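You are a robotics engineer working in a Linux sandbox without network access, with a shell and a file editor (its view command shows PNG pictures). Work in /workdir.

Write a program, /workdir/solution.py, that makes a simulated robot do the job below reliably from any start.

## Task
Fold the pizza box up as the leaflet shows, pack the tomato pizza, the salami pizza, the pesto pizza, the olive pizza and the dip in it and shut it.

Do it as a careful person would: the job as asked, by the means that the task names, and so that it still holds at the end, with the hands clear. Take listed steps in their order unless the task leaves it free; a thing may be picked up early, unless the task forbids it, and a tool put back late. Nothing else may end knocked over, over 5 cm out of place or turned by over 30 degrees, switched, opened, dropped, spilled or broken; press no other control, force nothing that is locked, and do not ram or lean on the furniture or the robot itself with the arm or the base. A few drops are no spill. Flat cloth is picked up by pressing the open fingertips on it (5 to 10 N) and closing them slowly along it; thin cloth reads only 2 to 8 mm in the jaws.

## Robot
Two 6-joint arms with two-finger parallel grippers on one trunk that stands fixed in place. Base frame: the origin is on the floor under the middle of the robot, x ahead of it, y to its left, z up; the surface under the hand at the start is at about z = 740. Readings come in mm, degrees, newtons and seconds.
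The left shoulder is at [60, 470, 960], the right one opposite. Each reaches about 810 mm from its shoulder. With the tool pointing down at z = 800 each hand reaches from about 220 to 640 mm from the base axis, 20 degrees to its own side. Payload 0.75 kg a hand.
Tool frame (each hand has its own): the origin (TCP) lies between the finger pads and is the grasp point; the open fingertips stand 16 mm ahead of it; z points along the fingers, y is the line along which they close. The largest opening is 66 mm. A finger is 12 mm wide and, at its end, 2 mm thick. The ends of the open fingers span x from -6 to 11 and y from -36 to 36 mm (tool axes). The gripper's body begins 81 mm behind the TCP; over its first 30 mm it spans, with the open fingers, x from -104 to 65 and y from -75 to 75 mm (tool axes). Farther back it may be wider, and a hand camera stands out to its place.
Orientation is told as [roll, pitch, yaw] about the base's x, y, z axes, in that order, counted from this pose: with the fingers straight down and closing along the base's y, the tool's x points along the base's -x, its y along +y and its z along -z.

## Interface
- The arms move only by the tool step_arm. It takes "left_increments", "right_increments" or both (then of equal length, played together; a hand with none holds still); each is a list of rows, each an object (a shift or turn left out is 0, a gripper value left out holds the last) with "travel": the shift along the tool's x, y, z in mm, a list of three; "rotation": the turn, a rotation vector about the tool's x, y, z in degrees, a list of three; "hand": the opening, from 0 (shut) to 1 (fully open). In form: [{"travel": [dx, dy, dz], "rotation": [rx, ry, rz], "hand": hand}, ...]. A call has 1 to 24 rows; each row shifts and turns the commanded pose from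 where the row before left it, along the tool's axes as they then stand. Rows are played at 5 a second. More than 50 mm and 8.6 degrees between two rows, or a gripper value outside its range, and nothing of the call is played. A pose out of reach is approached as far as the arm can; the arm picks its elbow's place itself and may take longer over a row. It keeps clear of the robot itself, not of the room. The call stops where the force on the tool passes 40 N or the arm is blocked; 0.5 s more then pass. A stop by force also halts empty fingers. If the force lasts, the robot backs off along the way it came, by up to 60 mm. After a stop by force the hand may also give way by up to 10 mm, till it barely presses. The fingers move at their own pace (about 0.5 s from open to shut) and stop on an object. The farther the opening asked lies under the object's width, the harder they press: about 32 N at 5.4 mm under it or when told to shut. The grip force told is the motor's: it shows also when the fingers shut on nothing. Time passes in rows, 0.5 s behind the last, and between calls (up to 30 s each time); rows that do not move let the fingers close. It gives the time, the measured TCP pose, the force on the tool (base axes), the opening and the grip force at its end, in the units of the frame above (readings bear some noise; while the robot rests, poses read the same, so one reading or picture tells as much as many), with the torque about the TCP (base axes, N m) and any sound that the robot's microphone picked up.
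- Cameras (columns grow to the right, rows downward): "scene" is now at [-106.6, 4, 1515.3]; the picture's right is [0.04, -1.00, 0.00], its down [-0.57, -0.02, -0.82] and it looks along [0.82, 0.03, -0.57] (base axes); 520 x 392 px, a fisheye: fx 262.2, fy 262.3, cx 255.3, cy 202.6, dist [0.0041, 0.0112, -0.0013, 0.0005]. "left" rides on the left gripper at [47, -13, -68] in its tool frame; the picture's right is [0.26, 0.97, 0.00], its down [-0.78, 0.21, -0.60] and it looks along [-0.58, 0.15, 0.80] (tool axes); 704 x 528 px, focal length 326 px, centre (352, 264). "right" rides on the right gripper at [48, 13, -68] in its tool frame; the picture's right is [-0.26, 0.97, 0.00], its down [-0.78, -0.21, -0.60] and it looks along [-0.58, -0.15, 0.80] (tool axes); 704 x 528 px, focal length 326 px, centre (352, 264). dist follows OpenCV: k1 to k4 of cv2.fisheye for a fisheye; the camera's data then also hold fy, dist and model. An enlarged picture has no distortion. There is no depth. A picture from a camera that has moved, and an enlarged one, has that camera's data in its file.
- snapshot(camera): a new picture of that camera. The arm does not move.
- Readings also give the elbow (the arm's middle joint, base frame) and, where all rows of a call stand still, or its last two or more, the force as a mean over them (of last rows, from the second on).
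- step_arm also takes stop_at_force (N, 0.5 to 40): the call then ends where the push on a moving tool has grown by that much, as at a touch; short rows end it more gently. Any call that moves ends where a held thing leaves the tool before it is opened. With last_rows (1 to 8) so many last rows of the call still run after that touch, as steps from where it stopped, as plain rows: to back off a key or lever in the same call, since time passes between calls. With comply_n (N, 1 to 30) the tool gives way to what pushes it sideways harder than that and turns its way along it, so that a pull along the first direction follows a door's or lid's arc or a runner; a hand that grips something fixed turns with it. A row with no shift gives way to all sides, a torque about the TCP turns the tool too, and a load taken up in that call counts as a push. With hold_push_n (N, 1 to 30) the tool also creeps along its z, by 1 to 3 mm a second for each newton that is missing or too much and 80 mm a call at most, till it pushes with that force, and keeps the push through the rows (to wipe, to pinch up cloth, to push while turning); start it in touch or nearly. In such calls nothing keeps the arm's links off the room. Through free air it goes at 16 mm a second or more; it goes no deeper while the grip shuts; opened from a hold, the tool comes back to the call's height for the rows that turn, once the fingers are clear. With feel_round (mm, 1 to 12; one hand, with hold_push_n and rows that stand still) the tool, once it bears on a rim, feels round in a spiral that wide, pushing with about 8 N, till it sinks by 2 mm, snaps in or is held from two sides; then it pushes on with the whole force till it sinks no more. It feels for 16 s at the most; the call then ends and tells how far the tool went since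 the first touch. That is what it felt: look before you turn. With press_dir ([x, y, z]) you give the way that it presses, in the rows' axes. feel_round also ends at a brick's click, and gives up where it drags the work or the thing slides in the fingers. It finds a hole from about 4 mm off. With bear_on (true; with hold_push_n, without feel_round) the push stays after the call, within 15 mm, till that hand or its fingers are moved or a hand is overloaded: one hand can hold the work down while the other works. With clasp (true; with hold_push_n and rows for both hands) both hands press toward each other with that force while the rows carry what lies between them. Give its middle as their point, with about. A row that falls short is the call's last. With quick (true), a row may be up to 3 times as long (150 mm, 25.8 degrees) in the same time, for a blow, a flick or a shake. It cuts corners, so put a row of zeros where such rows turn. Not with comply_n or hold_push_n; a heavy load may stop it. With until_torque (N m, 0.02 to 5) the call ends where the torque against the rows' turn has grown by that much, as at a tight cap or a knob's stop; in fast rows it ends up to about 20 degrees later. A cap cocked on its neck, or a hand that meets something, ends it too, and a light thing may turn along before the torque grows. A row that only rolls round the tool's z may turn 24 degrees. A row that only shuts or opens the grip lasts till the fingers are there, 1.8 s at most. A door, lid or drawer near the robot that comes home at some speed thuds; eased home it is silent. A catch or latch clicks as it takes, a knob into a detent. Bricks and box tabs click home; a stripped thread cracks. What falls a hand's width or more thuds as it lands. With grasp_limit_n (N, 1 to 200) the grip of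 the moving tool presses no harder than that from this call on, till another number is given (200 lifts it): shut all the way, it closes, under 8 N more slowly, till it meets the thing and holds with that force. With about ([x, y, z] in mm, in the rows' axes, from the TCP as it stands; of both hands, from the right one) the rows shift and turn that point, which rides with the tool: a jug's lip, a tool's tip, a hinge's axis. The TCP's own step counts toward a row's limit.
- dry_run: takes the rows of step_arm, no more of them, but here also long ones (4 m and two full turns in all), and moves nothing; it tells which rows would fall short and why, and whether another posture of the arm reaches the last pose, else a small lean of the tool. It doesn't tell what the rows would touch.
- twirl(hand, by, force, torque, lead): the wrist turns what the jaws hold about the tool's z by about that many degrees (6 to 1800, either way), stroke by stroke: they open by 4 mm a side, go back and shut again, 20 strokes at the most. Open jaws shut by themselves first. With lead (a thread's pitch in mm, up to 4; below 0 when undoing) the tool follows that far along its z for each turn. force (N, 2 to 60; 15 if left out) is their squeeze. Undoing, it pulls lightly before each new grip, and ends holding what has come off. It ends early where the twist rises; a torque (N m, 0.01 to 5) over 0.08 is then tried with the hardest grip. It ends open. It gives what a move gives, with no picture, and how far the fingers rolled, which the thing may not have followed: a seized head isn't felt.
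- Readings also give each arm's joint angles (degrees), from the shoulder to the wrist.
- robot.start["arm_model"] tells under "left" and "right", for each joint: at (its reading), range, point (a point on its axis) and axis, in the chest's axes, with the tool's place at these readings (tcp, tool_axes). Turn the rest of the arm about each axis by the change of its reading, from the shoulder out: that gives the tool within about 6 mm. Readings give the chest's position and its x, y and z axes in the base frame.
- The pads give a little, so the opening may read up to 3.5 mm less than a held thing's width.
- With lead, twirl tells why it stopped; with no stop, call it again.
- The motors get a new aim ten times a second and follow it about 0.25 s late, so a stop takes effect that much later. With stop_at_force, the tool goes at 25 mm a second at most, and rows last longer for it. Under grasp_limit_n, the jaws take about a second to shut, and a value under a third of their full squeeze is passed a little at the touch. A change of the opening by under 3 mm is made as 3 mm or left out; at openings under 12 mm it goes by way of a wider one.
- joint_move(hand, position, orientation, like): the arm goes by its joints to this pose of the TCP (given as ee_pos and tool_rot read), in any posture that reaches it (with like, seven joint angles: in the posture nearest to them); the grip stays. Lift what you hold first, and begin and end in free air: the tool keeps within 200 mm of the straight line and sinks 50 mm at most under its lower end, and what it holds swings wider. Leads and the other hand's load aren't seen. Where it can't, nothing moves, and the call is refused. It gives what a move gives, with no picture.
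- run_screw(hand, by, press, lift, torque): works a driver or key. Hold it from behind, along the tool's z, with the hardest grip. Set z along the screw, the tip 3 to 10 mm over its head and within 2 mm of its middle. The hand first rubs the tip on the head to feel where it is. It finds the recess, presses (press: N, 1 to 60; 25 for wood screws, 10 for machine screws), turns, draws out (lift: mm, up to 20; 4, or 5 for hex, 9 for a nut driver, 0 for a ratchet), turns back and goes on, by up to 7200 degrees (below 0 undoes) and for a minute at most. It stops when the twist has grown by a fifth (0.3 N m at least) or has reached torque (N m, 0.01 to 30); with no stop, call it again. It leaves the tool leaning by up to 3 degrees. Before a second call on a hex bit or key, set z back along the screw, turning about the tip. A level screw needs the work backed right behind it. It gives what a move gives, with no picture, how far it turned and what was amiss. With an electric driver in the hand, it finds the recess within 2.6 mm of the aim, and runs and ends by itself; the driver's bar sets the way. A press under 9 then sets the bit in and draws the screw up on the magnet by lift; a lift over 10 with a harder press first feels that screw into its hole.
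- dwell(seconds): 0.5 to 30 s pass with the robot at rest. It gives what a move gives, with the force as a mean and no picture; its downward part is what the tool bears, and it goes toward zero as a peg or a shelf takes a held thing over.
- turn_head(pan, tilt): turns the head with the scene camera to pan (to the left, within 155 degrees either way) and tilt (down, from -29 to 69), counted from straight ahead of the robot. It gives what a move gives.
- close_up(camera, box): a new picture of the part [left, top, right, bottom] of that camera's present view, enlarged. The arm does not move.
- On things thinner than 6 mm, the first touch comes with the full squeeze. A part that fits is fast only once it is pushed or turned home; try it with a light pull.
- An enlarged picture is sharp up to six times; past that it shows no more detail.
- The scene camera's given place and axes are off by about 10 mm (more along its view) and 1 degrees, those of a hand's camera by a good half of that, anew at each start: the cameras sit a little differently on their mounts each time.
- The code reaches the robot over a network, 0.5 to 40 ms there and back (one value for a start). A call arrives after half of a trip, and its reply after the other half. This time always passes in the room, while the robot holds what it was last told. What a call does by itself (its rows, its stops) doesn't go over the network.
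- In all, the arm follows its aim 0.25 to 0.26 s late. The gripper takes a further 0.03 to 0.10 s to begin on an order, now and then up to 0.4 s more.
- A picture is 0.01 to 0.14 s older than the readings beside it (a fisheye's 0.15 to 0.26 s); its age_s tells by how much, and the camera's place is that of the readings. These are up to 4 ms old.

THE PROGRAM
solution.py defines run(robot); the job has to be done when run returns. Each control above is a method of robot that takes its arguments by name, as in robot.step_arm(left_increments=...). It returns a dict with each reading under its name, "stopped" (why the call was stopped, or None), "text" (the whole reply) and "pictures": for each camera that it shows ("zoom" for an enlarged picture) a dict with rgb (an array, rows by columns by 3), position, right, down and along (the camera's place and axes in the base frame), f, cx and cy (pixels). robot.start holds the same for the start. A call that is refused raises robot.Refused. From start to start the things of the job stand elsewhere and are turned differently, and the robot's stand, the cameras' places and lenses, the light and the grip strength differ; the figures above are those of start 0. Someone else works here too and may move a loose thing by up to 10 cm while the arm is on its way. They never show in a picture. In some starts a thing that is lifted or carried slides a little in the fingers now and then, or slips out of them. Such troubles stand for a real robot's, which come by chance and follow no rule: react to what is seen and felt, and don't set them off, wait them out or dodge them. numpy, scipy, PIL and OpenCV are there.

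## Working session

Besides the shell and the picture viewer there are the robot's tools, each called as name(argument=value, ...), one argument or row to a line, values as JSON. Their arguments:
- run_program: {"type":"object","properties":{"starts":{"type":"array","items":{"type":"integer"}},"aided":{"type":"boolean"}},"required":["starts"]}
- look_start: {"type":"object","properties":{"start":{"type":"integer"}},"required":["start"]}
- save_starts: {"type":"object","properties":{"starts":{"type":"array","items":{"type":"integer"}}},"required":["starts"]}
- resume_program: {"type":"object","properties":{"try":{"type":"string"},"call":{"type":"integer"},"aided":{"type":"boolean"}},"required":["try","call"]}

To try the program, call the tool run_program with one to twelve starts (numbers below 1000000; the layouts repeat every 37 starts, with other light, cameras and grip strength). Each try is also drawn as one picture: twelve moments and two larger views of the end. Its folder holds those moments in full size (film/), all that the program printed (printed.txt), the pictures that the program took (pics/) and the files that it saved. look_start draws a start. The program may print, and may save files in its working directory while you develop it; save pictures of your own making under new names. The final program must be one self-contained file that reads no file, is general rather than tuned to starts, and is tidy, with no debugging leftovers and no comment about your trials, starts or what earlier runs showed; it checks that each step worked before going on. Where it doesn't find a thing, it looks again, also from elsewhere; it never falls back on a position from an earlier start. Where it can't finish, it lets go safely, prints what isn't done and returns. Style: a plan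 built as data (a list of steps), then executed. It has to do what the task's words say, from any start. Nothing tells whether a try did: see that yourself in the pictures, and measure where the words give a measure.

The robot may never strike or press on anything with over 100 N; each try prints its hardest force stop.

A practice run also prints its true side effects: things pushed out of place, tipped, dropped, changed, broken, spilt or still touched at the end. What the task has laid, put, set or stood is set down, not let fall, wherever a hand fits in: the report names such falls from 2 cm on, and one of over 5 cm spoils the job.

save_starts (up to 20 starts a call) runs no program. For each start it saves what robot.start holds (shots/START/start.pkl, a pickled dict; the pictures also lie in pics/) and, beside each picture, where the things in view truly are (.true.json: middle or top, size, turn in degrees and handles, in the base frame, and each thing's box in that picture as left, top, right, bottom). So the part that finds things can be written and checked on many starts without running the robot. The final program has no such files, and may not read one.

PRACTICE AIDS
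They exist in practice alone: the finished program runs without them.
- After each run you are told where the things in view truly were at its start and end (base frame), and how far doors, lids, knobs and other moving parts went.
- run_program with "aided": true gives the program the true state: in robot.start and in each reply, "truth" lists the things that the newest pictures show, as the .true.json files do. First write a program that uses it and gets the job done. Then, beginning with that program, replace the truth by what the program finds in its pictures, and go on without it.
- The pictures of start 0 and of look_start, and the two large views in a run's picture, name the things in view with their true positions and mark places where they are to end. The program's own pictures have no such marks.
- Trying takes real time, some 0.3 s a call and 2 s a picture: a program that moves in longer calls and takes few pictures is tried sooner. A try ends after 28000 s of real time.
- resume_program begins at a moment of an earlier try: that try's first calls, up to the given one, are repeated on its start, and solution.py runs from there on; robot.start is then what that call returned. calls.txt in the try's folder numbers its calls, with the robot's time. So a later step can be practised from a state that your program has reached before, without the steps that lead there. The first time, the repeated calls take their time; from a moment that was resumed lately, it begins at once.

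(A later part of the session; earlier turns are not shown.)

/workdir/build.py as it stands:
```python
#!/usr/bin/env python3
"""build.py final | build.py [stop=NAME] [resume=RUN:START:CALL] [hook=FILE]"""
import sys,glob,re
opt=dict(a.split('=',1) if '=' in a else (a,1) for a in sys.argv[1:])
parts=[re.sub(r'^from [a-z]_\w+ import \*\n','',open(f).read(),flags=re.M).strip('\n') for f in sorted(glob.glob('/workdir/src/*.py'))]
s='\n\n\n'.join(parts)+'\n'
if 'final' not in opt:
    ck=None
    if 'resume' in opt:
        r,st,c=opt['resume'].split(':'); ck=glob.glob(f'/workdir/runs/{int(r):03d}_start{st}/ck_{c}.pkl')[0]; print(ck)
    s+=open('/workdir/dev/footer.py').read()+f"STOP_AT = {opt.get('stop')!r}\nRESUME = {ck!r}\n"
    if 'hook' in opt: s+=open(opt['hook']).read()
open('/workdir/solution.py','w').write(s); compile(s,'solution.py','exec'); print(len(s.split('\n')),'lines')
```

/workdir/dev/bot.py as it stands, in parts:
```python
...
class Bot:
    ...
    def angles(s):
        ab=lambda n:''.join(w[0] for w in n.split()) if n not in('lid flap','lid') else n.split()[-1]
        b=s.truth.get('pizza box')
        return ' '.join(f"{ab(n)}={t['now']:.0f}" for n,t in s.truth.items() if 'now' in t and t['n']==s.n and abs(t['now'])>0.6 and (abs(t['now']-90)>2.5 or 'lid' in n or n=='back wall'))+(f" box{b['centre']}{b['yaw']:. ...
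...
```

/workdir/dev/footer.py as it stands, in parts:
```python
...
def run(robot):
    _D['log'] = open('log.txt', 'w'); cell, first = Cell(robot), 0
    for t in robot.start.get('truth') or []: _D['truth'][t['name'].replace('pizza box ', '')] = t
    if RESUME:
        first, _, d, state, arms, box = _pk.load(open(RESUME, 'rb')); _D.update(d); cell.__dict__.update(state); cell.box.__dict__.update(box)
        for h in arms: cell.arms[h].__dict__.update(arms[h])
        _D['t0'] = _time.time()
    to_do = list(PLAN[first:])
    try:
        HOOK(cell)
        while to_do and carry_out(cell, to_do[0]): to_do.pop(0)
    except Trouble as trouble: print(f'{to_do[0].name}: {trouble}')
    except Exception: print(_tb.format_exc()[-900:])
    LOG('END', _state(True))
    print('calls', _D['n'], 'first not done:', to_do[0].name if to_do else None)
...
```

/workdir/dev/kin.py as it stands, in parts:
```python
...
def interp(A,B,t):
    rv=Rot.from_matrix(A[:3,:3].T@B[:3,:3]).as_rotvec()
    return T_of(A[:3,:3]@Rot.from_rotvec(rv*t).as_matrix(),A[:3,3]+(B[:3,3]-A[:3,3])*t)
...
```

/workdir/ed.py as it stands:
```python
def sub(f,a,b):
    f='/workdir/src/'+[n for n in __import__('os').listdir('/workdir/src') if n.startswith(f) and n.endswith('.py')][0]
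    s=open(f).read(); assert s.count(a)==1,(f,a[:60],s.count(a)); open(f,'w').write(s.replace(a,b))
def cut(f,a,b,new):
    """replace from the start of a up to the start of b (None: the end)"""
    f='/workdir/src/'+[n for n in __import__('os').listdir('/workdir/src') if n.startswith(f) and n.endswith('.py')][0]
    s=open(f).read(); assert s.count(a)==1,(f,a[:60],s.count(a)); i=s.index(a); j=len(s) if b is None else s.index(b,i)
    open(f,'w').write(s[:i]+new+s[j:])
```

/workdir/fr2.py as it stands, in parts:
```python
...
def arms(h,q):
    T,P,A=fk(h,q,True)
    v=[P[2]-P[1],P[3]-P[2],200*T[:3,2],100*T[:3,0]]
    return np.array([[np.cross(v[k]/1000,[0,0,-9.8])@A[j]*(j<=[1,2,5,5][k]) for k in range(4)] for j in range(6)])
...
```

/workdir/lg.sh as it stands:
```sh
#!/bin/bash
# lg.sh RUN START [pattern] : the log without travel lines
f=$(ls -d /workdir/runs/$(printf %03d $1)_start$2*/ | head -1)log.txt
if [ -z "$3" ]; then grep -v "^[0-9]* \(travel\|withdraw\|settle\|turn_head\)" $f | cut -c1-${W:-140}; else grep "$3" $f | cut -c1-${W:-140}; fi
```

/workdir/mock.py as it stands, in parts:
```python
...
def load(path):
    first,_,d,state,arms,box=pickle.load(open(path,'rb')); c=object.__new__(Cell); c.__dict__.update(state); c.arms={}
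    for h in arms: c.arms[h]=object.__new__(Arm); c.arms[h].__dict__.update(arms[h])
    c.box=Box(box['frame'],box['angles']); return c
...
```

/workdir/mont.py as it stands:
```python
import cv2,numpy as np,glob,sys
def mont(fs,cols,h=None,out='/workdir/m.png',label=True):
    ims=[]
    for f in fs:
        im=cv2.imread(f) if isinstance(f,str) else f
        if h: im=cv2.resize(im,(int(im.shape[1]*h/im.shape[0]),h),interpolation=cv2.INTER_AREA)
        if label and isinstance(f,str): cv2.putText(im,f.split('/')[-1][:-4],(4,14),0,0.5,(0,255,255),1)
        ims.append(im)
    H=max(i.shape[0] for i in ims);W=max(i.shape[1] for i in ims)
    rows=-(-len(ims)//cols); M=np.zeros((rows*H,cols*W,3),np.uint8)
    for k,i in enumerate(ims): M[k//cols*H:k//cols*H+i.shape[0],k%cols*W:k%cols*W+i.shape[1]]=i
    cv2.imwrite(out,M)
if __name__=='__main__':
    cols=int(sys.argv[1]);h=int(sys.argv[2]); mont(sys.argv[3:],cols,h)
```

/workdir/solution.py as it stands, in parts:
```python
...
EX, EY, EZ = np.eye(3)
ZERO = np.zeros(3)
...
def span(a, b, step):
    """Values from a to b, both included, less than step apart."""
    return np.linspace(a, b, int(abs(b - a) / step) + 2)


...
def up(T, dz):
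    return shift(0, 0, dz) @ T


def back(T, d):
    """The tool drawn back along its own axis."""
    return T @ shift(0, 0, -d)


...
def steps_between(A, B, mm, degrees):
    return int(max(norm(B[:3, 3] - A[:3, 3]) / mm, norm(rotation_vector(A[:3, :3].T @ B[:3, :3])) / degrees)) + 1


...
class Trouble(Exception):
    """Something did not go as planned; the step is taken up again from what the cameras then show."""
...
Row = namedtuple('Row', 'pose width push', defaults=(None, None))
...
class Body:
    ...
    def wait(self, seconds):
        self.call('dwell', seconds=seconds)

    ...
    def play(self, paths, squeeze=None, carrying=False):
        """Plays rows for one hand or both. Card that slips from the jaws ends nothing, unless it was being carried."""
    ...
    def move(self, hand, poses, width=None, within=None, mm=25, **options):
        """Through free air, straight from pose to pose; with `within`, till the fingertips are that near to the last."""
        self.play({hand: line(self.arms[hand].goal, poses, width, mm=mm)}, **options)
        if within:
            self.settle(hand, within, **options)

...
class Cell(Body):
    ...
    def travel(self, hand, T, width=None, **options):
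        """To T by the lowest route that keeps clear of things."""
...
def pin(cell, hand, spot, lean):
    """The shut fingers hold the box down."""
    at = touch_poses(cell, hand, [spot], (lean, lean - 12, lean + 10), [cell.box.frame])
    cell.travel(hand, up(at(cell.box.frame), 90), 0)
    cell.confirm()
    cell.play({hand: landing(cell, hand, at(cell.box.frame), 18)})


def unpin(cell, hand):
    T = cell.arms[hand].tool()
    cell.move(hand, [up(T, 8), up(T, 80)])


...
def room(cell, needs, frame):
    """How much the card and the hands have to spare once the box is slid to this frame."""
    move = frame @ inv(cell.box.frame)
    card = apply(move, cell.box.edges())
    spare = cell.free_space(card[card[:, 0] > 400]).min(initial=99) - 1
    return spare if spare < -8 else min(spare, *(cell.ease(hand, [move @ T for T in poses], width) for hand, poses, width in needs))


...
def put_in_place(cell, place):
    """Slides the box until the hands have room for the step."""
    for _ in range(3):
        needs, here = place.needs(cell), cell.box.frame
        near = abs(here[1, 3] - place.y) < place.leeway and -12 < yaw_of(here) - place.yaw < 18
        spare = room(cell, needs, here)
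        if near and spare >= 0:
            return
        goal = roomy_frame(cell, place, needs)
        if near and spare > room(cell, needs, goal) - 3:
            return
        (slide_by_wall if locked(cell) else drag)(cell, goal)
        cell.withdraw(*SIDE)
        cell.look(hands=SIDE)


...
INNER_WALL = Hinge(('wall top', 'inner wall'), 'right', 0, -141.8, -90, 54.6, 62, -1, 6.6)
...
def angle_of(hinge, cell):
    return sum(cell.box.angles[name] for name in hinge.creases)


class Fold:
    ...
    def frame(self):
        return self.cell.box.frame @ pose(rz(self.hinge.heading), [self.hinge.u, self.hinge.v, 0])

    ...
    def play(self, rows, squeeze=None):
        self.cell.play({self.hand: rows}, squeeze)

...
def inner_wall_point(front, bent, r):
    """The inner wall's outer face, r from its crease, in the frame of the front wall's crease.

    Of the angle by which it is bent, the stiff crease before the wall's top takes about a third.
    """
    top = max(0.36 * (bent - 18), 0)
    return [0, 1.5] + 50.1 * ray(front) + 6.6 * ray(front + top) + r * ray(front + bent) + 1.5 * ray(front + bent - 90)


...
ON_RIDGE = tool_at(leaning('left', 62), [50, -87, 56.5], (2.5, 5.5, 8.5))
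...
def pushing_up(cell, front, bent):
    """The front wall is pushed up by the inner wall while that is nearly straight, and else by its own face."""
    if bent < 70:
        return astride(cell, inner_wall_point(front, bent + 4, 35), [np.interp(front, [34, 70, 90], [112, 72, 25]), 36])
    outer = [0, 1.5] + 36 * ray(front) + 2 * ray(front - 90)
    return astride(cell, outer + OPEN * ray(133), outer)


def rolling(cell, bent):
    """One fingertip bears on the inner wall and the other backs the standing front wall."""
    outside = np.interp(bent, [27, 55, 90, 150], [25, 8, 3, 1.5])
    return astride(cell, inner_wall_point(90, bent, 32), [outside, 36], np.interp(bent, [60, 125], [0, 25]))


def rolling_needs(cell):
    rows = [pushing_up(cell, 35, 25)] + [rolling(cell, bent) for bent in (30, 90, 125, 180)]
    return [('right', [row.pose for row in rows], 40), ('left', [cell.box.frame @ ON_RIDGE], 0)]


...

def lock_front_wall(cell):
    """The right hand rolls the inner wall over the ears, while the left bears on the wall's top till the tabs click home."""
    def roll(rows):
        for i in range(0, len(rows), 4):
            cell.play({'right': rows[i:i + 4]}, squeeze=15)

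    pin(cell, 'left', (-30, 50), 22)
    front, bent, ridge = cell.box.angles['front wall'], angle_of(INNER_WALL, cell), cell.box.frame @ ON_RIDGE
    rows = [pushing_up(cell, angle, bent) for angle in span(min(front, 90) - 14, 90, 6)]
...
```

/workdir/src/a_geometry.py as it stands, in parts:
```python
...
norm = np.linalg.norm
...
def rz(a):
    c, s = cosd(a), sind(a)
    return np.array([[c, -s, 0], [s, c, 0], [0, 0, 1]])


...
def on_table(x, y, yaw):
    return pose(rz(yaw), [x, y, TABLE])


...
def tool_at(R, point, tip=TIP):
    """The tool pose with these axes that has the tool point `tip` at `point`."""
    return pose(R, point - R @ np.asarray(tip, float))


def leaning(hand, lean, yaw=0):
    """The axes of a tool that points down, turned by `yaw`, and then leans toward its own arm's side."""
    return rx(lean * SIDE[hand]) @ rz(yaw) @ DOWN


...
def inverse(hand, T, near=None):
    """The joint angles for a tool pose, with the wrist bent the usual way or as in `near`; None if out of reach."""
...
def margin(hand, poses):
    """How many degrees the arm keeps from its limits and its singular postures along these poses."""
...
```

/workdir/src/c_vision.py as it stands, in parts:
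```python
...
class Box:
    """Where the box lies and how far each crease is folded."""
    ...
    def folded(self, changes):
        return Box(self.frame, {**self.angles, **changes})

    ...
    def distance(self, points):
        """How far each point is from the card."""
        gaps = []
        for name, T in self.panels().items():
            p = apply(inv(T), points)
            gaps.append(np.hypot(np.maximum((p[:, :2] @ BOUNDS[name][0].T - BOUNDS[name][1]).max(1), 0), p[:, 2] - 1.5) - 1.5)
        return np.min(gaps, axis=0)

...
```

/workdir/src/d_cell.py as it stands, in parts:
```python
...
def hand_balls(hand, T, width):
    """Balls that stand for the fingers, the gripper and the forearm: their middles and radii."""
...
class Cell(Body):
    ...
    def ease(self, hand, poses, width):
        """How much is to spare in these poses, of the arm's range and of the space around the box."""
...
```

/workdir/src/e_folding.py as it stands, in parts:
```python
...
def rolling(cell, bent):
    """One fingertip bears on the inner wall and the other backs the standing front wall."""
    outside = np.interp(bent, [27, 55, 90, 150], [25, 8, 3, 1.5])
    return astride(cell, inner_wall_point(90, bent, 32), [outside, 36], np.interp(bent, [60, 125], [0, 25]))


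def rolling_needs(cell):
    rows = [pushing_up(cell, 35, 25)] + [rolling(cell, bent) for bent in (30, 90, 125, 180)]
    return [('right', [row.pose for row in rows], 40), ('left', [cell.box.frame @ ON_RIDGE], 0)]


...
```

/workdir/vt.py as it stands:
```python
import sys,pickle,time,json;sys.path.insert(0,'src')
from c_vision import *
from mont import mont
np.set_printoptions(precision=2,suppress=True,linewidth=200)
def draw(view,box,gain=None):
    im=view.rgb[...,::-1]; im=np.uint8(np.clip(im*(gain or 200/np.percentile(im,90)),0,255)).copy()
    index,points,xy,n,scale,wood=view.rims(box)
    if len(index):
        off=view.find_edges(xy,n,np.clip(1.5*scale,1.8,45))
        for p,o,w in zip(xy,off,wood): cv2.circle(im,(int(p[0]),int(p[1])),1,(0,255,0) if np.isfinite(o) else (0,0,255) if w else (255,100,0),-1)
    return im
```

```bash
cd /workdir; W=190 ./lg.sh 85 2 | grep -v "drag\|LOOK" | awk '$1>=667' | cut -c1-165
```

```text
667 lock_front_wall l:e[-1.1 -0.8 -1.4] F[-3.  2.  2.] w0.0 g18.9  
671 lock_front_wall l:e[-0.2 -0.  -1. ] F[-4.  6. 24.] w0.0 g18.6 r:e[ 1.6 -0.5 -1.8] F[-0. -5.  4.] w33.0 g3.2 wt=51 iw=82 box366,-12,745,16,2 
672 roll r:e[ 3.1 -2.9  0.2] F[-1.  0.  2.] w25.8 g1.0 fw=87 wt=59 iw=90 ns=89 box369,-16,742,15,0 stopped in row 4 (right hand): the held thing left the tool; the c
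673 roll l:e[-0.7  2.  -3.4] F[ 1. -1. 22.] w0.0 g18.6 r:e[ 2.7 -2.3  0.3] F[ 0. -2.  1.] w25.8 g0.5 fw=88 wt=79 iw=74 
674 roll r:e[ 1.6 -2.6 -0.4] F[1. 0. 5.] w16.8 g2.5 fw=89 wt=80 iw=87 box369,-16,742,15,1 
675 roll r:e[0.6 1.8 2.1] F[1. 4. 3.] w15.1 g13.0 wt=78 iw=90 box369,-16,742,15,0 
676 lock_front_wall r:e[0.6 1.8 2. ] F[-3.  1. 17.] w15.1 g12.5 box369,-16,741,15,0 
677 lock_front_wall l:e[-0.6  2.5 -3.6] F[-4.  6. 34.] w0.0 g19.0 r:e[-1.2 -4.4 -4.1] F[ 0. -3. -3.] w18.2 g1.0 box368,-18,742,16,0 
678 roll r:e[-2.  -0.3 -1.4] F[ 0.  3. -4.] w15.7 g13.8  
679 lock_front_wall r:e[-1.9 -0.4 -1.3] F[-1.  1. 12.] w15.7 g13.8  
680 lock_front_wall l:e[-0.6  1.4 -2.6] F[-1. -0.  1.] w0.0 g19.4 r:e[ 0.4 -3.6 -1.7] F[0. 0. 0.] w18.5 g1.3 wt=72 iw=93 box368,-17,742,16,0 stopped in row 2 (left h
681 recover r:e[ 1.2  2.5 -1.8] F[ 1.  1. -2.] w32.5 g0.1 wt=57 iw=76 
682 recover l:e[-0.   0.5 -4. ] F[ 4. -3. -3.] w14.0 g0.1 fw=52 wt=44 iw=72 ns=88 nfe=88 box363,-4,742,17,0 
694 ==== RESULT 613 roll the inner wall in a fw=54(52) wt=28(44) iw=89(72)  t397
694 ==== ATTEMPT roll the inner wall in and lock its tabs fw=52 wt=44 iw=72 flap=1 fs=89 ffe=89 fbe=88 ns=88 nfe=88 nbe=88 box363,-4,742,17,0
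723 pin l:e[-0.6  0.3 -0.2] F[-1.  3. 22.] w0.0 g18.0 box368,-14,741,17,0 
725 lock_front_wall r:e[ 1.  -1.4  0.3] F[-2. -1.  2.] w65.5 g0.0  
726 roll r:e[ 1.2 -1.2  0. ] F[ 0. -1. -3.] w65.8 g0.2 fw=59 
727 roll r:e[ 2.3 -2.3 -1. ] F[ 0. -3. -0.] w65.8 g1.0 fw=78 nfe=88 
728 roll r:e[ 2.1 -0.6 -1. ] F[ 3. -1. -3.] w49.6 g0.4 fw=81 
729 roll r:e[ 1.7 -1.2 -0.7] F[ 3.  0. -3.] w41.7 g1.3 fw=84 
730 roll r:e[ 1.9 -1.  -0.4] F[-2. -4.  2.] w33.9 g1.3 fw=87 wt=46 iw=78 nfe=89 
731 roll r:e[ 2.1 -0.7 -0.8] F[-1. -4.  2.] w33.9 g1.0 fw=86 wt=47 iw=81 
732 unpin l:e[-0.4 -0.1 -0.6] F[ 0.  0. -3.] w0.0 g18.7 fw=84 wt=48 iw=82 box367,-12,741,17,0 
734 lock_front_wall l:e[-0.8 -0.3 -0.2] F[-2.  3.  1.] w0.0 g18.7  
735 lock_front_wall l:e[-1.4  1.1 -1.7] F[-3.  4. 28.] w0.0 g17.8 r:e[ 1.7  0.4 -1. ] F[ 1. -4.  2.] w34.2 g2.4 wt=62 iw=69 ns=89 box367,-11,743,17,1 
736 roll r:e[ 3.  -2.6  0.8] F[ 2. -1.  3.] w26.0 g0.7 fw=87 wt=68 iw=82 box367,-11,749,17,5 
737 roll r:e[ 3.5 -2.   1.4] F[-1. -0.  1.] w16.8 g1.8 fw=89 wt=72 iw=94 box370,-15,741,16,0 stopped in row 4 (right hand): the held thing left the tool; the command
738 roll l:e[-1.4  1.3 -3.5] F[-3.  1. 20.] w0.0 g18.4 r:e[ 2.5 -2.5 -1.3] F[2. 0. 3.] w16.8 g1.8 wt=78 iw=90 
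739 roll r:e[1.1 1.7 1.2] F[1. 3. 4.] w14.8 g13.3 wt=76 iw=93 box370,-15,741,15,0 
740 lock_front_wall r:e[1.  1.5 1.2] F[-2. -0. 14.] w14.6 g12.3  
741 lock_front_wall l:e[-1.2  1.2 -3.3] F[-2.  1. 28.] w0.0 g18.0 r:e[-1.4 -4.1 -4.2] F[ 0. -1. -3.] w19.6 g1.2 box369,-17,741,17,0 
742 roll r:e[-2.1  0.1 -1.5] F[-1.  2.  1.] w15.1 g13.3 box370,-16,741,16,0 
743 lock_front_wall r:e[-1.9  0.2 -1.5] F[-7. -2. 17.] w15.1 g12.3 iw=94 
744 lock_front_wall l:e[-1.4 -0.1 -2.4] F[-1. -0.  0.] w0.0 g18.7 r:e[-0.2 -4.4 -5.8] F[ 1. -0.  1.] w18.2 g0.2 wt=72 iw=95 box369,-17,742,16,0 stopped in row 2 (lef
745 recover r:e[-0.4 -1.1 -3.2] F[ 1.  2. -2.] w32.2 g0.1 wt=56 iw=76 ns=88 box369,-17,741,17,0 
746 recover l:e[-1.3  1.  -4.8] F[ 2. -2. -2.] w14.0 g0.1 fw=52 wt=44 iw=72 nfe=88 box359,8,742,18,0 
758 ==== RESULT 694 roll the inner wall in a fw=53(52) wt=38(44) iw=79(72)  t506
758 ==== ATTEMPT roll the inner wall in and lock its tabs fw=52 wt=44 iw=72 flap=1 fs=89 ffe=89 fbe=88 ns=88 nfe=88 nbe=88 box359,8,742,18,0
774 pin l:e[-0.4  1.  -0.1] F[-1.  1. 15.] w0.0 g17.6 box367,-15,741,17,0 
776 lock_front_wall r:e[-1.5 -1.  -0.2] F[-2. -1.  2.] w65.8 g0.0  
777 roll r:e[ 0.5 -1.   0.2] F[-1. -1. -2.] w65.8 g0.3 fw=59 
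778 roll r:e[ 1.2 -2.1  0.2] F[-1. -4. -1.] w66.1 g1.2 fw=79 nfe=88 
779 roll r:e[ 0.5 -1.8 -0.6] F[ 2. -0. -2.] w49.6 g1.0  
780 roll r:e[ 1.3 -2.6 -1.3] F[ 3. -0. -2.] w41.4 g0.7 fw=83 
781 roll r:e[ 1.3 -0.9 -0.7] F[-2. -4.  2.] w35.3 g0.3 fw=87 wt=46 iw=77 
782 roll r:e[ 1.3 -1.4 -0.7] F[-1. -5.  2.] w32.8 g1.4 wt=48 iw=81 
783 unpin l:e[ 2.5 -0.5 -0. ] F[ 0.  1. -2.] w0.0 g16.9 fw=84 iw=82 box367,-13,742,17,0 
785 lock_front_wall l:e[-1.4 -0.9 -0.6] F[-3.  3.  2.] w0.0 g17.2 box367,-12,742,17,0 
787 lock_front_wall l:e[-1.4  1.7 -1.1] F[-4.  5. 28.] w0.0 g17.1 r:e[ 1.7 -0.2 -1.1] F[-0. -3.  2.] w33.6 g3.0 wt=53 iw=78 box367,-12,744,17,2 
788 roll r:e[ 3.2 -4.2 -0.4] F[ 2. -2.  4.] w24.4 g1.6 fw=88 wt=69 iw=86 ns=89 nfe=89 box367,-12,751,17,6 
789 roll r:e[ 1.3 -0.6  1.2] F[ 0. -2.  4.] w18.5 g2.3 fw=89 wt=78 iw=91 box369,-10,754,16,8 
790 roll r:e[0.3 4.  3.8] F[1. 4. 4.] w17.1 g13.8  
791 lock_front_wall r:e[0.3 4.  3.7] F[-1.  1. 15.] w16.8 g11.5 box369,-10,753,16,7 
792 lock_front_wall l:e[-1.1  2.6 -3. ] F[-7. 10. 33.] w0.0 g16.9 r:e[ 0.1 -0.7  0.1] F[  2.  -0. -10.] w16.8 g19.1 wt=76 iw=94 box370,-10,754,15,8 
793 roll r:e[-1.1  3.7  2.8] F[-0.  2.  1.] w16.8 g13.5  
794 lock_front_wall r:e[-0.8  3.8  2.8] F[-2. -1. 14.] w16.5 g13.0 box370,-10,753,15,7 
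795 lock_front_wall l:e[-0.8  2.2 -3.3] F[-3.  4. 33.] w0.0 g17.4 r:e[ 1.3 -0.3  1.3] F[ 1. -1. -3.] w18.8 g0.5 box370,-10,754,15,8 
796 roll r:e[0.4 3.9 4. ] F[-0.  2.  2.] w16.5 g13.7 box371,-10,754,15,8 
797 lock_front_wall r:e[0.4 3.9 4. ] F[-0.  1. 13.] w16.2 g13.2 box371,-10,753,15,8 
798 lock_front_wall l:e[-0.9  1.5 -2.9] F[-6.  9. 14.] w0.0 g17.0 box371,-10,754,15,8 
799 roll r:e[1.6 0.1 3.3] F[ 0. -3. -3.] w20.2 g2.9 wt=71 iw=93 box372,-9,754,14,8 
800 roll r:e[-0.6 -0.   2. ] F[ 1.  3. -1.] w33.6 g0.1 fw=84 wt=64 iw=67 box372,-9,746,14,3 
801 roll r:e[ 0.5  0.5 -0.1] F[-2. -1.  0.] w42.8 g0.1 fw=81 wt=61 iw=64 box372,-8,742,14,0 
802 roll r:e[-0.4  1.6  4.6] F[0. 1. 0.] w65.8 g0.0  
803 roll r:e[-1.3  0.7 -0.9] F[1. 1. 2.] w65.8 g0.0  
804 roll r:e[-0.6 -0.3 -1.1] F[ 0. -0.  2.] w65.8 g0.0  
805 lock_front_wall r:e[-0.3  1.5  1.1] F[ 3.  2. -2.] w65.8 g0.2  
806 lock_front_wall l:e[ 1.2 -0.5  0.1] F[ 3. -3. -3.] w0.0 g17.4 fw=52 wt=45 ns=88 box371,-4,742,14,0 
814 ==== RESULT 758 roll the inner wall in a fw=53(52) wt=28(45) iw=83(64)  t609
814 END fw=52 wt=45 iw=64 flap=1 fs=89 ffe=89 fbe=88 ns=88 nfe=89 nbe=88 box371,-4,742,14,0
```

```bash
cd /workdir; cat > t20.py <<'E'
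from mock import *
c=load('runs/083_start2/ck_447.pkl')
def gap(TL,TR):
    a,ra=hand_balls('left',TL,0); b,rb=hand_balls('right',TR,10)
    return (norm(a[:,None]-b,axis=2)-ra[:,None]-rb).min()
for B in (on_table(358,-35,2),on_table(373,-48,7),on_table(330,-35,2)):
  c.box=Box(B,c.box.angles).folded({'front wall':90,'wall top':58,'inner wall':120}); TR=rolling(c,180).pose
  for u,lean,sw,roll in product((35,50),(58,62),(-15,0,15),(0,)):
    TL=B@tool_at(rz(sw)@leaning('left',lean),[u,-87,56.5],(2.5,5.5,8.5))
    a,r=hand_balls('left',TL,0)
    print(u,lean,sw,inverse('left',TL),round(c.ease('left',[TL],0)),round(gap(TL,TR)),round((c.box.distance(a)-r)[10:].min()))
E
python3 t20.py
```

```text
35 58 -15 [48.17 63.45 51.97 68.8  48.04 -6.82] 5 23 1
35 58 0 [ 51.43  56.24  67.17  82.41  30.65 -12.66] 12 16 27
35 58 15 [ 55.83  52.52  75.15 106.8   15.16 -26.67] 5 8 37
35 62 -15 [ 47.54  63.91  53.64  75.76  48.63 -13.29] 4 30 -2
35 62 0 [ 50.93  56.69  69.08  93.32  32.21 -23.45] 11 22 26
35 62 15 [ 55.58  52.96  77.23 124.98  18.82 -44.85] 8 7 29
50 58 -15 [47.02 66.16 46.32 66.32 50.13 -3.76] 2 36 -11
50 58 0 [50.15 58.01 63.41 78.79 32.04 -9.22] 10 27 13
50 58 15 [ 54.44  53.89  72.18  99.49  15.89 -19.95] 6 17 37
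50 62 -15 [ 46.39  66.51  48.18  73.13  50.39 -10.02] 2 42 -16
50 62 0 [ 49.65  58.4   65.4   89.48  33.22 -19.75] 10 32 11
50 62 15 [ 54.17  54.27  74.34 118.49  18.92 -38.94] 9 22 29
35 58 -15 [48.04 66.16 46.32 66.59 45.03 -0.75] 2 23 1
35 58 0 [51.51 58.73 61.89 78.8  26.84 -5.47] 9 16 27
35 58 15 [ 55.99  55.33  69.11 100.28  10.33 -16.88] 0 8 37
35 62 -15 [47.46 66.33 48.56 74.45 45.04 -8.2 ] 2 30 -2
35 62 0 [ 51.09  58.98  64.15  92.01  27.84 -18.57] 9 22 26
35 62 15 [ 55.81  55.6   71.46 127.94  13.67 -44.54] 3 7 29
50 58 -15 [46.84 69.04 40.36 63.93 47.34  2.48] -1 36 -11
50 58 0 [50.19 60.46 58.25 75.07 28.4  -2.  ] 8 27 13
50 58 15 [54.56 56.64 66.32 91.2  11.37 -8.44] 1 17 37
50 62 -15 [46.25 69.02 42.93 71.57 46.96 -4.75] -1 42 -16
50 62 0 [ 49.76  60.63  60.62  87.84  28.97 -14.63] 7 32 11
50 62 15 [ 54.36  56.84  68.77 119.51  13.84 -36.74] 3 22 29
35 58 -15 [ 50.35  59.18  60.94  73.46  44.69 -12.1 ] 9 23 1
35 58 0 [ 53.86  53.2   73.66  89.66  28.42 -19.38] 15 16 27
35 58 15 [ 58.51  50.11  80.36 121.45  14.4  -40.07] 4 8 37
35 62 -15 [ 49.71  59.78  62.42  80.7   45.83 -18.97] 8 30 -2
35 62 0 [ 53.38  53.77  75.44 100.79  30.71 -30.46] 14 22 26
35 62 15 [ 58.28  50.66  82.33 136.8   19.12 -55.44] 9 7 29
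50 58 -15 [49.13 61.24 56.6  71.06 46.4  -9.51] 7 36 -11
50 58 0 [ 52.5   54.69  70.47  85.87  29.59 -15.96] 13 27 13
50 58 15 [ 57.02  51.28  77.81 113.78  14.78 -33.13] 4 17 37
50 62 -15 [ 48.49  61.79  58.15  78.14  47.27 -16.16] 6 42 -16
50 62 0 [ 52.01  55.21  72.31  96.88  31.51 -26.88] 13 32 11
50 62 15 [ 56.78  51.78  79.83 130.69  18.98 -50.05] 9 22 29
```

```bash
cd /workdir; cat > t21.py <<'E'
from mock import *
c=load(f'runs/083_start2/ck_447.pkl')
for B in (c.box.frame,on_table(358,-35,2),on_table(330,-35,2),on_table(369,-15,16)):
  c.box=Box(B,c.box.angles)
  for h,P,w in rolling_needs(c):
    print([ (round(c.ease(h,[T],w)),round(margin(h,[T]))) for T in P], round(c.ease(h,P,w)))
  print(np.array([inverse('right',T) for T in rolling_needs(c)[0][1]]))
E
python3 t21.py
```

```text
[(29, 31), (35, 36), (10, 11), (14, 15), (21, 23)] -52
[(7, 9)] 7
[[ 22.34  20.59 123.88  52.39  39.28 -27.62]
 [ 28.24  25.53 121.32  77.33  44.42 -43.17]
 [ 41.1   22.47 122.04  68.96  19.49 -26.11]
 [ 56.95  24.21 116.75 -41.07  23.18  86.96]
 [ 58.6   27.82 113.7  -42.91  30.91  86.79]]
[(23, 24), (29, 30), (4, 5), (19, 20), (27, 28)] -52
[(10, 12)] 10
[[ 27.99  16.9  130.95  60.69  32.37 -26.69]
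 [ 33.91  22.83 127.06  89.28  38.38 -46.69]
 [ 47.31  21.3  124.34  75.05  12.91 -22.67]
 [ 62.22  25.23 114.75 -42.    28.37  97.  ]
 [ 63.45  29.03 111.24 -40.96  36.11  93.86]]
[(21, 22), (28, 29), (1, 3), (13, 21), (13, 29)] -52
[(13, 15)] 13
[[ 30.68  14.12 136.22  65.64  30.01 -29.77]
 [ 36.9   20.49 132.09  95.47  37.05 -51.19]
 [ 51.04  19.22 128.44  86.18  10.55 -30.84]
 [ 66.13  23.74 117.66 -44.04  29.03 102.78]
 [ 67.25  27.63 114.09 -41.75  36.6   98.5 ]]
[(37, 38), (37, 39), (17, 18), (12, 14), (20, 21)] -52
[(14, 16)] 14
[[ 25.08  26.89 111.66  45.48  46.   -24.64]
 [ 30.38  30.98 109.86  67.75  49.95 -36.94]
 [ 41.65  26.99 113.08  58.28  25.95 -21.58]
 [ 56.59  27.03 111.25 -32.67  21.77  70.38]
 [ 58.42  30.36 108.53 -39.33  29.12  74.74]]
```

```bash
cd /workdir; python3 - <<'E'
from ed import *
sub('e',"""    Of the angle by which it is bent, the stiff crease before the wall's top takes about a third.
    \"\"\"
    top = max(0.36 * (bent - 18), 0)""","""    Of the angle by which it is bent, the stiff crease before the wall's top takes little, till the ears lever it over.
    \"\"\"
    top = np.interp(bent, [18, 70, 150, 180], [0, 19, 25, 55])""")
sub('e',"np.interp(bent, [60, 125], [0, 25])","np.interp(bent, [120, 175], [0, 25])")
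sub('e',"for bent in (30, 90, 125, 180)]","for bent in (30, 90, 130, 180)]")
cut('e','def lock_front_wall',None,'''def press_tabs(cell, clamp):
    """The left hand bears on the wall's top, while the right holds both walls together and strokes them downward."""
    ridge, way = cell.box.frame @ ON_RIDGE, cell.box.frame[:3, :3] @ [0, 0.12, -1]
    cell.travel('left', up(ridge, 25), 0)
    cell.move('left', [up(ridge, 7)], within=1.5)
    for push in (22, 26, 28, 28):
        cell.play({'left': [Row(ridge, None, 8 * way)] * 2})
        cell.play({'right': [Row(clamp, 0, -4 * EZ)] * 4}, squeeze=26)
        cell.play({'right': [Row(clamp, 0, -6 * EZ)] * 2}, squeeze=8)
        cell.play({'left': [Row(ridge, None, push * way)] * 2})
        cell.play({'right': [Row(up(clamp, -dz), 0, -9 * EZ) for dz in span(2, 13, 1.5)]}, squeeze=8)
        cell.wait(2)
        if cell.clicks >= 2:
            break
        cell.play({'left': [Row(ridge, None, 8 * way)], 'right': [Row(up(clamp, -dz), 14, ZERO) for dz in (13, 13, 6, 0)]}, squeeze=200)
    cell.play({'left': [Row(ridge, None, 12 * way)]})


def lock_front_wall(cell):
    """Rolls the inner wall over the ears and presses its tabs into their slots. If they don't take, it is let up gently."""
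    def roll(rows):
        for i in range(0, len(rows), 5):
            cell.play({'right': rows[i:i + 5]}, squeeze=15)

    pin(cell, 'left', (-30, 50), 22)
    front, bent = cell.box.angles['front wall'], angle_of(INNER_WALL, cell)
    rows = [pushing_up(cell, angle, bent) for angle in span(min(front, 90) - 14, 90, 6)]
    rows += [rolling(cell, angle) for angle in span(min(bent + 4, 65), 180, 6)]
    clamp = rows[-1].pose
    cell.travel('right', back(rows[0].pose, 55), rows[0].width)
    cell.move('right', [rows[0].pose])
    roll(rows[1:] + [Row(clamp, 0, -4 * EZ)] * 2)
    if cell.arms['right'].width > 22:
        raise Trouble('the inner wall has not gone down')
    cell.box, cell.clicks = cell.box.folded({'front wall': 90, 'wall top': 80, 'inner wall': 100}), 0
    unpin(cell, 'left')
    press_tabs(cell, clamp)
    if cell.clicks >= 2:
        cell.play({'right': [Row(up(clamp, -10), 26, ZERO)] * 3}, squeeze=200)
    else:
        roll([rolling(cell, angle) for angle in span(170, 90, 8)] + [pushing_up(cell, angle, 90) for angle in span(90, 35, 8)])
    cell.move('right', [back(cell.arms['right'].goal, 70)])
    unpin(cell, 'left')
''')
sub('e',"""        if near and spare > room(cell, needs, goal) - 3:
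            return""","""        if (near and spare > room(cell, needs, goal) - 3) or steps_between(here, goal, 4, 2) == 1:
            return""")
E
python3 t21.py | grep "^\[(" ; sed -i 's/^    to_do = list(PLAN\[first:\])/    to_do = [s._replace(tries=min(s.tries, MAX_TRIES)) if s.name.startswith(("roll", "raise the back", "fold the flap", "shut", "pack")) else s for s in PLAN[first:]]/' dev/footer.py; sed -i "s/RESUME = {ck!r}\\\\n\"/RESUME = {ck!r}\\\\nMAX_TRIES = {opt.get('tries', 9)}\\\\n\"/" build.py; ./build.py "stop=fold in the far wing" resume=83:2:447 tries=2; tail -4 solution.py
```

```text
[(29, 31), (35, 36), (25, 26), (32, 34), (21, 23)] 21
[(7, 9)] 7
[(23, 24), (29, 30), (19, 20), (32, 34), (27, 28)] 19
[(10, 12)] 10
[(21, 22), (28, 29), (16, 17), (31, 32), (13, 29)] 13
[(13, 15)] 13
[(37, 38), (37, 39), (32, 33), (35, 37), (20, 21)] 20
[(14, 16)] 14
/workdir/runs/083_start2/ck_447.pkl
1794 lines
def HOOK(cell): pass
STOP_AT = 'fold in the far wing'
RESUME = '/workdir/runs/083_start2/ck_447.pkl'
MAX_TRIES = 2
```

resume_program(
  try="083_start2",
  call=447,
  aided=true,
)

```text
start 2: the program ran to its end; ended at 878 s after 93 calls; force stops 0; side effects: none; picture: runs/086_start2/film.png
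truly, at the start (base frame, mm): pizza box middle [271.0, 4.0, 741.0], turned 1.0 degrees; tomato pizza middle [528.0, 186.0, 759.0], turned -87.0 degrees; pizza box inside top [271.0, 5.0, 743.0], turned 1.0 degrees; salami pizza middle [528.0, 88.0, 759.0], turned -92.0 degrees; pesto pizza middle [527.0, -10.0, 759.0], turned -88.0 degrees; olive pizza middle [527.0, -108.0, 759.0], turned -93.0 degrees; dip middle [527.0, -199.0, 763.0], turned -90.0 degrees; pizza box wall top middle [273.0, -141.0, 741.0], turned to -0.0 degrees (shut 90.0, open 0.0); pizza box front wall middle [273.0, -113.0, 741.0], turned to -0.0 degrees (shut 90.0, open 0.0); pizza box right front ear middle [384.0, -112.0, 741.0], turned to -0.0 degrees (shut 90.0, open 0.0); pizza box inner wall middle [274.0, -169.0, 741.0], turned to 0.0 degrees (shut 90.0, open 0.0); pizza box right side middle [382.0, 6.0, 741.0], turned to 0.0 degrees (shut 90.0, open 0.0); pizza box back wall middle [268.0, 120.0, 741.0], turned to -0.0 degrees (shut 90.0, open 0.0); pizza box right back ear middle [380.0, 122.0, 741.0], turned to 0.0 degrees (shut 90.0, open 0.0); pizza box right lid wing middle [368.0, 237.0, 741.0], turned to 0.0 degrees (shut 90.0, open 0.0); pizza box lid middle [266.0, 232.0, 741.0], turned to 0.0 degrees (shut 90.0, open 0.0)
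truly, at the end (base frame, mm): pizza box middle [369.0, -45.0, 742.0], turned 7.0 degrees; tomato pizza middle [529.0, 186.0, 759.0], turned -87.0 degrees; pizza box inside top [369.0, -43.0, 743.0], turned 7.0 degrees; salami pizza middle [528.0, 88.0, 759.0], turned -92.0 degrees; pesto pizza middle [528.0, -10.0, 759.0], turned -88.0 degrees; olive pizza middle [527.0, -108.0, 759.0], turned -93.0 degrees; dip middle [527.0, -199.0, 763.0], turned -90.0 degrees; battery barrel middle [298.0, -397.0, 783.0], turned -90.0 degrees; microphone handle middle [418.0, -407.0, 792.0], turned -90.0 degrees; cell holder middle [298.0, -437.0, 753.0], turned -90.0 degrees; pizza box wall top middle [379.0, -133.0, 792.0], turned to 84.5 degrees (shut 90.0, open 0.0); pizza box left front ear middle [322.0, -140.0, 767.0], turned to 89.6 degrees (shut 90.0, open 0.0); pizza box front wall middle [380.0, -136.0, 767.0], turned to 89.4 degrees (shut 90.0, open 0.0); pizza box inner wall middle [379.0, -129.0, 768.0], turned to 94.6 degrees (shut 90.0, open 0.0); pizza box lid flap middle [331.0, 288.0, 742.0], turned to 0.1 degrees (shut 90.0, open 0.0); pizza box right front ear middle [437.0, -126.0, 767.0], turned to 89.6 degrees (shut 90.0, open 0.0)
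truly, parts that move: pizza box wall top turns from 90 (shut) to 0 (open) degrees: -0 at the start, -0 to 85.9 on the way, 84.5 at the end; pizza box front wall turns from 90 (shut) to 0 (open) degrees: -0 at the start, -0 to 90.6 on the way, 89.4 at the end; pizza box right front ear turns from 90 (shut) to 0 (open) degrees: -0 at the start, -0 to 90.1 on the way, 89.6 at the end; pizza box inner wall turns from 90 (shut) to 0 (open) degrees: 0 at the start, 0 to 129 on the way, 94.6 at the end; pizza box right side turns from 90 (shut) to 0 (open) degrees: 0 at the start, 0 to 89.1 on the way, 89.1 at the end; pizza box back wall turns from 90 (shut) to 0 (open) degrees: -0 at the start, -0 to -0 on the way, 0 at the end; pizza box right back ear turns from 90 (shut) to 0 (open) degrees: 0 at the start, 0 to 88.4 on the way, 88.1 at the end; pizza box right lid wing turns from 90 (shut) to 0 (open) degrees: 0 at the start, 0 to 0 on the way, 0 at the end
calls 540 first not done: roll the inner wall in and lock its tabs
```

```bash
cd /workdir; W=165 ./lg.sh 86 2 | grep -v " roll " | head -110
```

```text
449 LOOK [373.3 -48.4 740. ] 7.3 d[2.3 0.6] 0.3 m344/0 rms0.31
450 pin l:e[ 0.5  3.1 -0.1] F[-1.  3. 18.] w0.0 g17.4 box371,-49,741,7,0 
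452 lock_front_wall r:e[-1.3  0.3  1.1] F[-2. -1.  2.] w54.9 g0.1 box371,-50,741,7,0 
461 unpin l:e[-2.   1.3  0.1] F[ 0.  1. -3.] w0.0 g17.3 wt=46 iw=124 
463 press_tabs l:e[-2.4  0.9 -1.6] F[-2.  3.  2.] w0.0 g16.5 wt=59 iw=120 
465 press_tabs l:e[-1.5  1.7 -1.6] F[-3.  4. 10.] w0.0 g16.9 wt=60 iw=119 box371,-50,742,7,0 
466 press_tabs r:e[3.1 0.5 4.7] F[ 2.  0. 15.] w8.1 g23.7  
467 press_tabs r:e[2.9 0.4 3.7] F[ 3. -0. 12.] w8.7 g9.1  
468 press_tabs l:e[-1.5  2.8 -3.8] F[-3.  1. 20.] w0.0 g17.1 wt=80 iw=100 ns=89 heard: click, click 
469 press_tabs r:e[-0.6 -0.  -0.5] F[ 1. -0. 10.] w9.5 g6.8 wt=81 iw=99 box371,-50,741,7,0 
470 press_tabs wt=83 iw=97 
471 press_tabs l:e[-1.8  2.9 -4.1] F[ 0. -0. 13.] w0.0 g16.4 box371,-50,742,7,0 
472 lock_front_wall r:e[0.3 3.1 4.4] F[ 0.  0. -2.] w26.0 g0.1 box371,-50,741,7,0 
473 lock_front_wall r:e[0.9 2.2 2.2] F[ 2.  2. -1.] w26.0 g0.1  
474 unpin l:e[-1.5 -0.9  4.3] F[ 2. -2. -2.] w0.0 g17.6 wt=82 box369,-48,742,7,0 
481 LOOK [372.1 -47.3 740. ] 7.4 d[3.1 0.7] 0.4 m717/0 rms0.39 fw=91.1(90) wt=7.7(82) iw=86.9(97)
483 LOOK [372.4 -47.  740. ] 7.5 d[3.4 1. ] 0.5 m258/0 rms0.32 wt=7.7(82) iw=86.9(97)
484 pin l:e[-3.4  3.7 -0.1] F[-3.  4. 20.] w0.0 g18.4 box369,-48,741,7,0 
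486 lock_front_wall r:e[-0.5  0.3  0.2] F[-2. -1.  0.] w66.1 g0.0 box370,-49,741,7,0 
493 unpin l:e[-3.1  2.3  1.4] F[-0.  0. -1.] w0.0 g18.3 box370,-48,741,7,0 
495 press_tabs l:e[-2.   2.   1.2] F[-2.  3.  3.] w0.0 g18.4  
499 press_tabs l:e[-2.4  3.  -3.9] F[-6.  9. 14.] w0.0 g18.5 box370,-48,742,7,0 
500 press_tabs r:e[4.  0.5 5.3] F[ 1. -4. 18.] w9.0 g15.7  
501 press_tabs r:e[3.9 0.4 5.1] F[ 4. -2. 20.] w9.0 g15.8  
502 press_tabs l:e[-2.2  2.9 -4.1] F[-2.  2. 23.] w0.0 g18.2  
503 press_tabs r:e[ 0.4  0.1 -0.8] F[ 2. -1. 12.] w9.5 g7.8 wt=84 iw=97 
504 press_tabs  
505 press_tabs l:e[-2.5  2.6 -3.9] F[-1.  1. -1.] w0.0 g17.6 r:e[0.5 4.6 3.1] F[ 2.  2. -2.] w14.0 g0.1 fw=90 wt=82 box372,-46,742,6,0 
506 press_tabs l:e[-2.3  2.8 -3.6] F[-1.  2. -1.] w0.0 g17.8  
507 press_tabs r:e[0.4 3.6 3.8] F[ 0.  2. 11.] w8.7 g23.9 iw=98 box371,-46,741,6,0 
508 press_tabs r:e[0.3 3.3 3.5] F[ 2.  2. 12.] w9.2 g8.4  
509 press_tabs l:e[-1.9  3.9 -4.3] F[-3.  1. 25.] w0.0 g18.3 fw=90 wt=84 iw=96 box371,-46,742,6,0 
510 press_tabs r:e[-2.2  2.3 -1.2] F[ 1.  2. 10.] w9.5 g6.4  
511 press_tabs  
512 press_tabs l:e[-2.7  2.5 -4. ] F[-0.  0.  0.] w0.0 g18.0 r:e[-0.   4.7  3.7] F[ 0.  2. -3.] w14.3 g0.1 fw=90 
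513 press_tabs l:e[-3.1  2.2 -4. ] F[ 0. -0. -1.] w0.0 g18.7  
514 press_tabs r:e[-0.6  3.2  4.1] F[ 3.  5. 10.] w8.7 g23.8 wt=83 iw=97 box370,-46,742,7,0 
515 press_tabs r:e[-0.5  2.9  4.1] F[ 2.  2. 10.] w9.2 g8.4  
516 press_tabs l:e[-2.8  3.1 -4.4] F[-3.  0. 26.] w0.0 g18.4 wt=85 iw=95 
517 press_tabs r:e[-1.6  2.5  1.5] F[-1.  1. 12.] w9.5 g8.9  
518 press_tabs  
519 press_tabs l:e[-3.7  2.9 -4. ] F[-0.  0.  2.] w0.0 g17.8 r:e[-0.3  3.2  2. ] F[ 1. -0. -3.] w14.0 g0.1 box370,-46,741,7,0 
520 press_tabs l:e[-3.7  2.9 -3.9] F[0. 0. 0.] w0.0 g18.4 box370,-46,742,7,0 
521 press_tabs r:e[-0.1  2.7  2.3] F[ 1. -0.  9.] w8.7 g24.2 fw=90 wt=84 iw=97 box370,-46,741,7,0 
522 press_tabs r:e[-0.1  2.7  2.3] F[-1.  2. 12.] w9.0 g8.1  
523 press_tabs l:e[-3.2  3.6 -4.5] F[-2.  2. 27.] w0.0 g18.0 wt=85 iw=95 box370,-46,742,7,0 
524 press_tabs r:e[-0.6  2.2  1.3] F[ 1.  0. 13.] w9.5 g9.3  
525 press_tabs  
526 press_tabs l:e[-3.5  2.4 -4.1] F[-0.  1. -0.] w0.0 g18.5 r:e[0.3 3.9 3.2] F[ 1.  1. -3.] w14.0 g0.0 fw=89 wt=84 
527 press_tabs l:e[-2.8  2.3 -4.2] F[-1.  2. 11.] w0.0 g18.1  
532 lock_front_wall r:e[0.  4.  0.9] F[ 2.  2. -2.] w65.8 g0.2  
533 unpin l:e[-1.6 -1.1  4.9] F[ 2. -3. -1.] w0.0 g17.9 box369,-45,742,7,0 
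540 LOOK [372.2 -44.  740. ] 6.7 d[3.2 1. ] -0.3 m730/0 rms0.39 fw=91.0(89) wt=5.4(84) iw=88.8(95)
540 END fw=89 wt=84 iw=95 fs=89 ffe=90 fbe=88 ns=89 nfe=90 nbe=88 box369,-45,742,7,0
```

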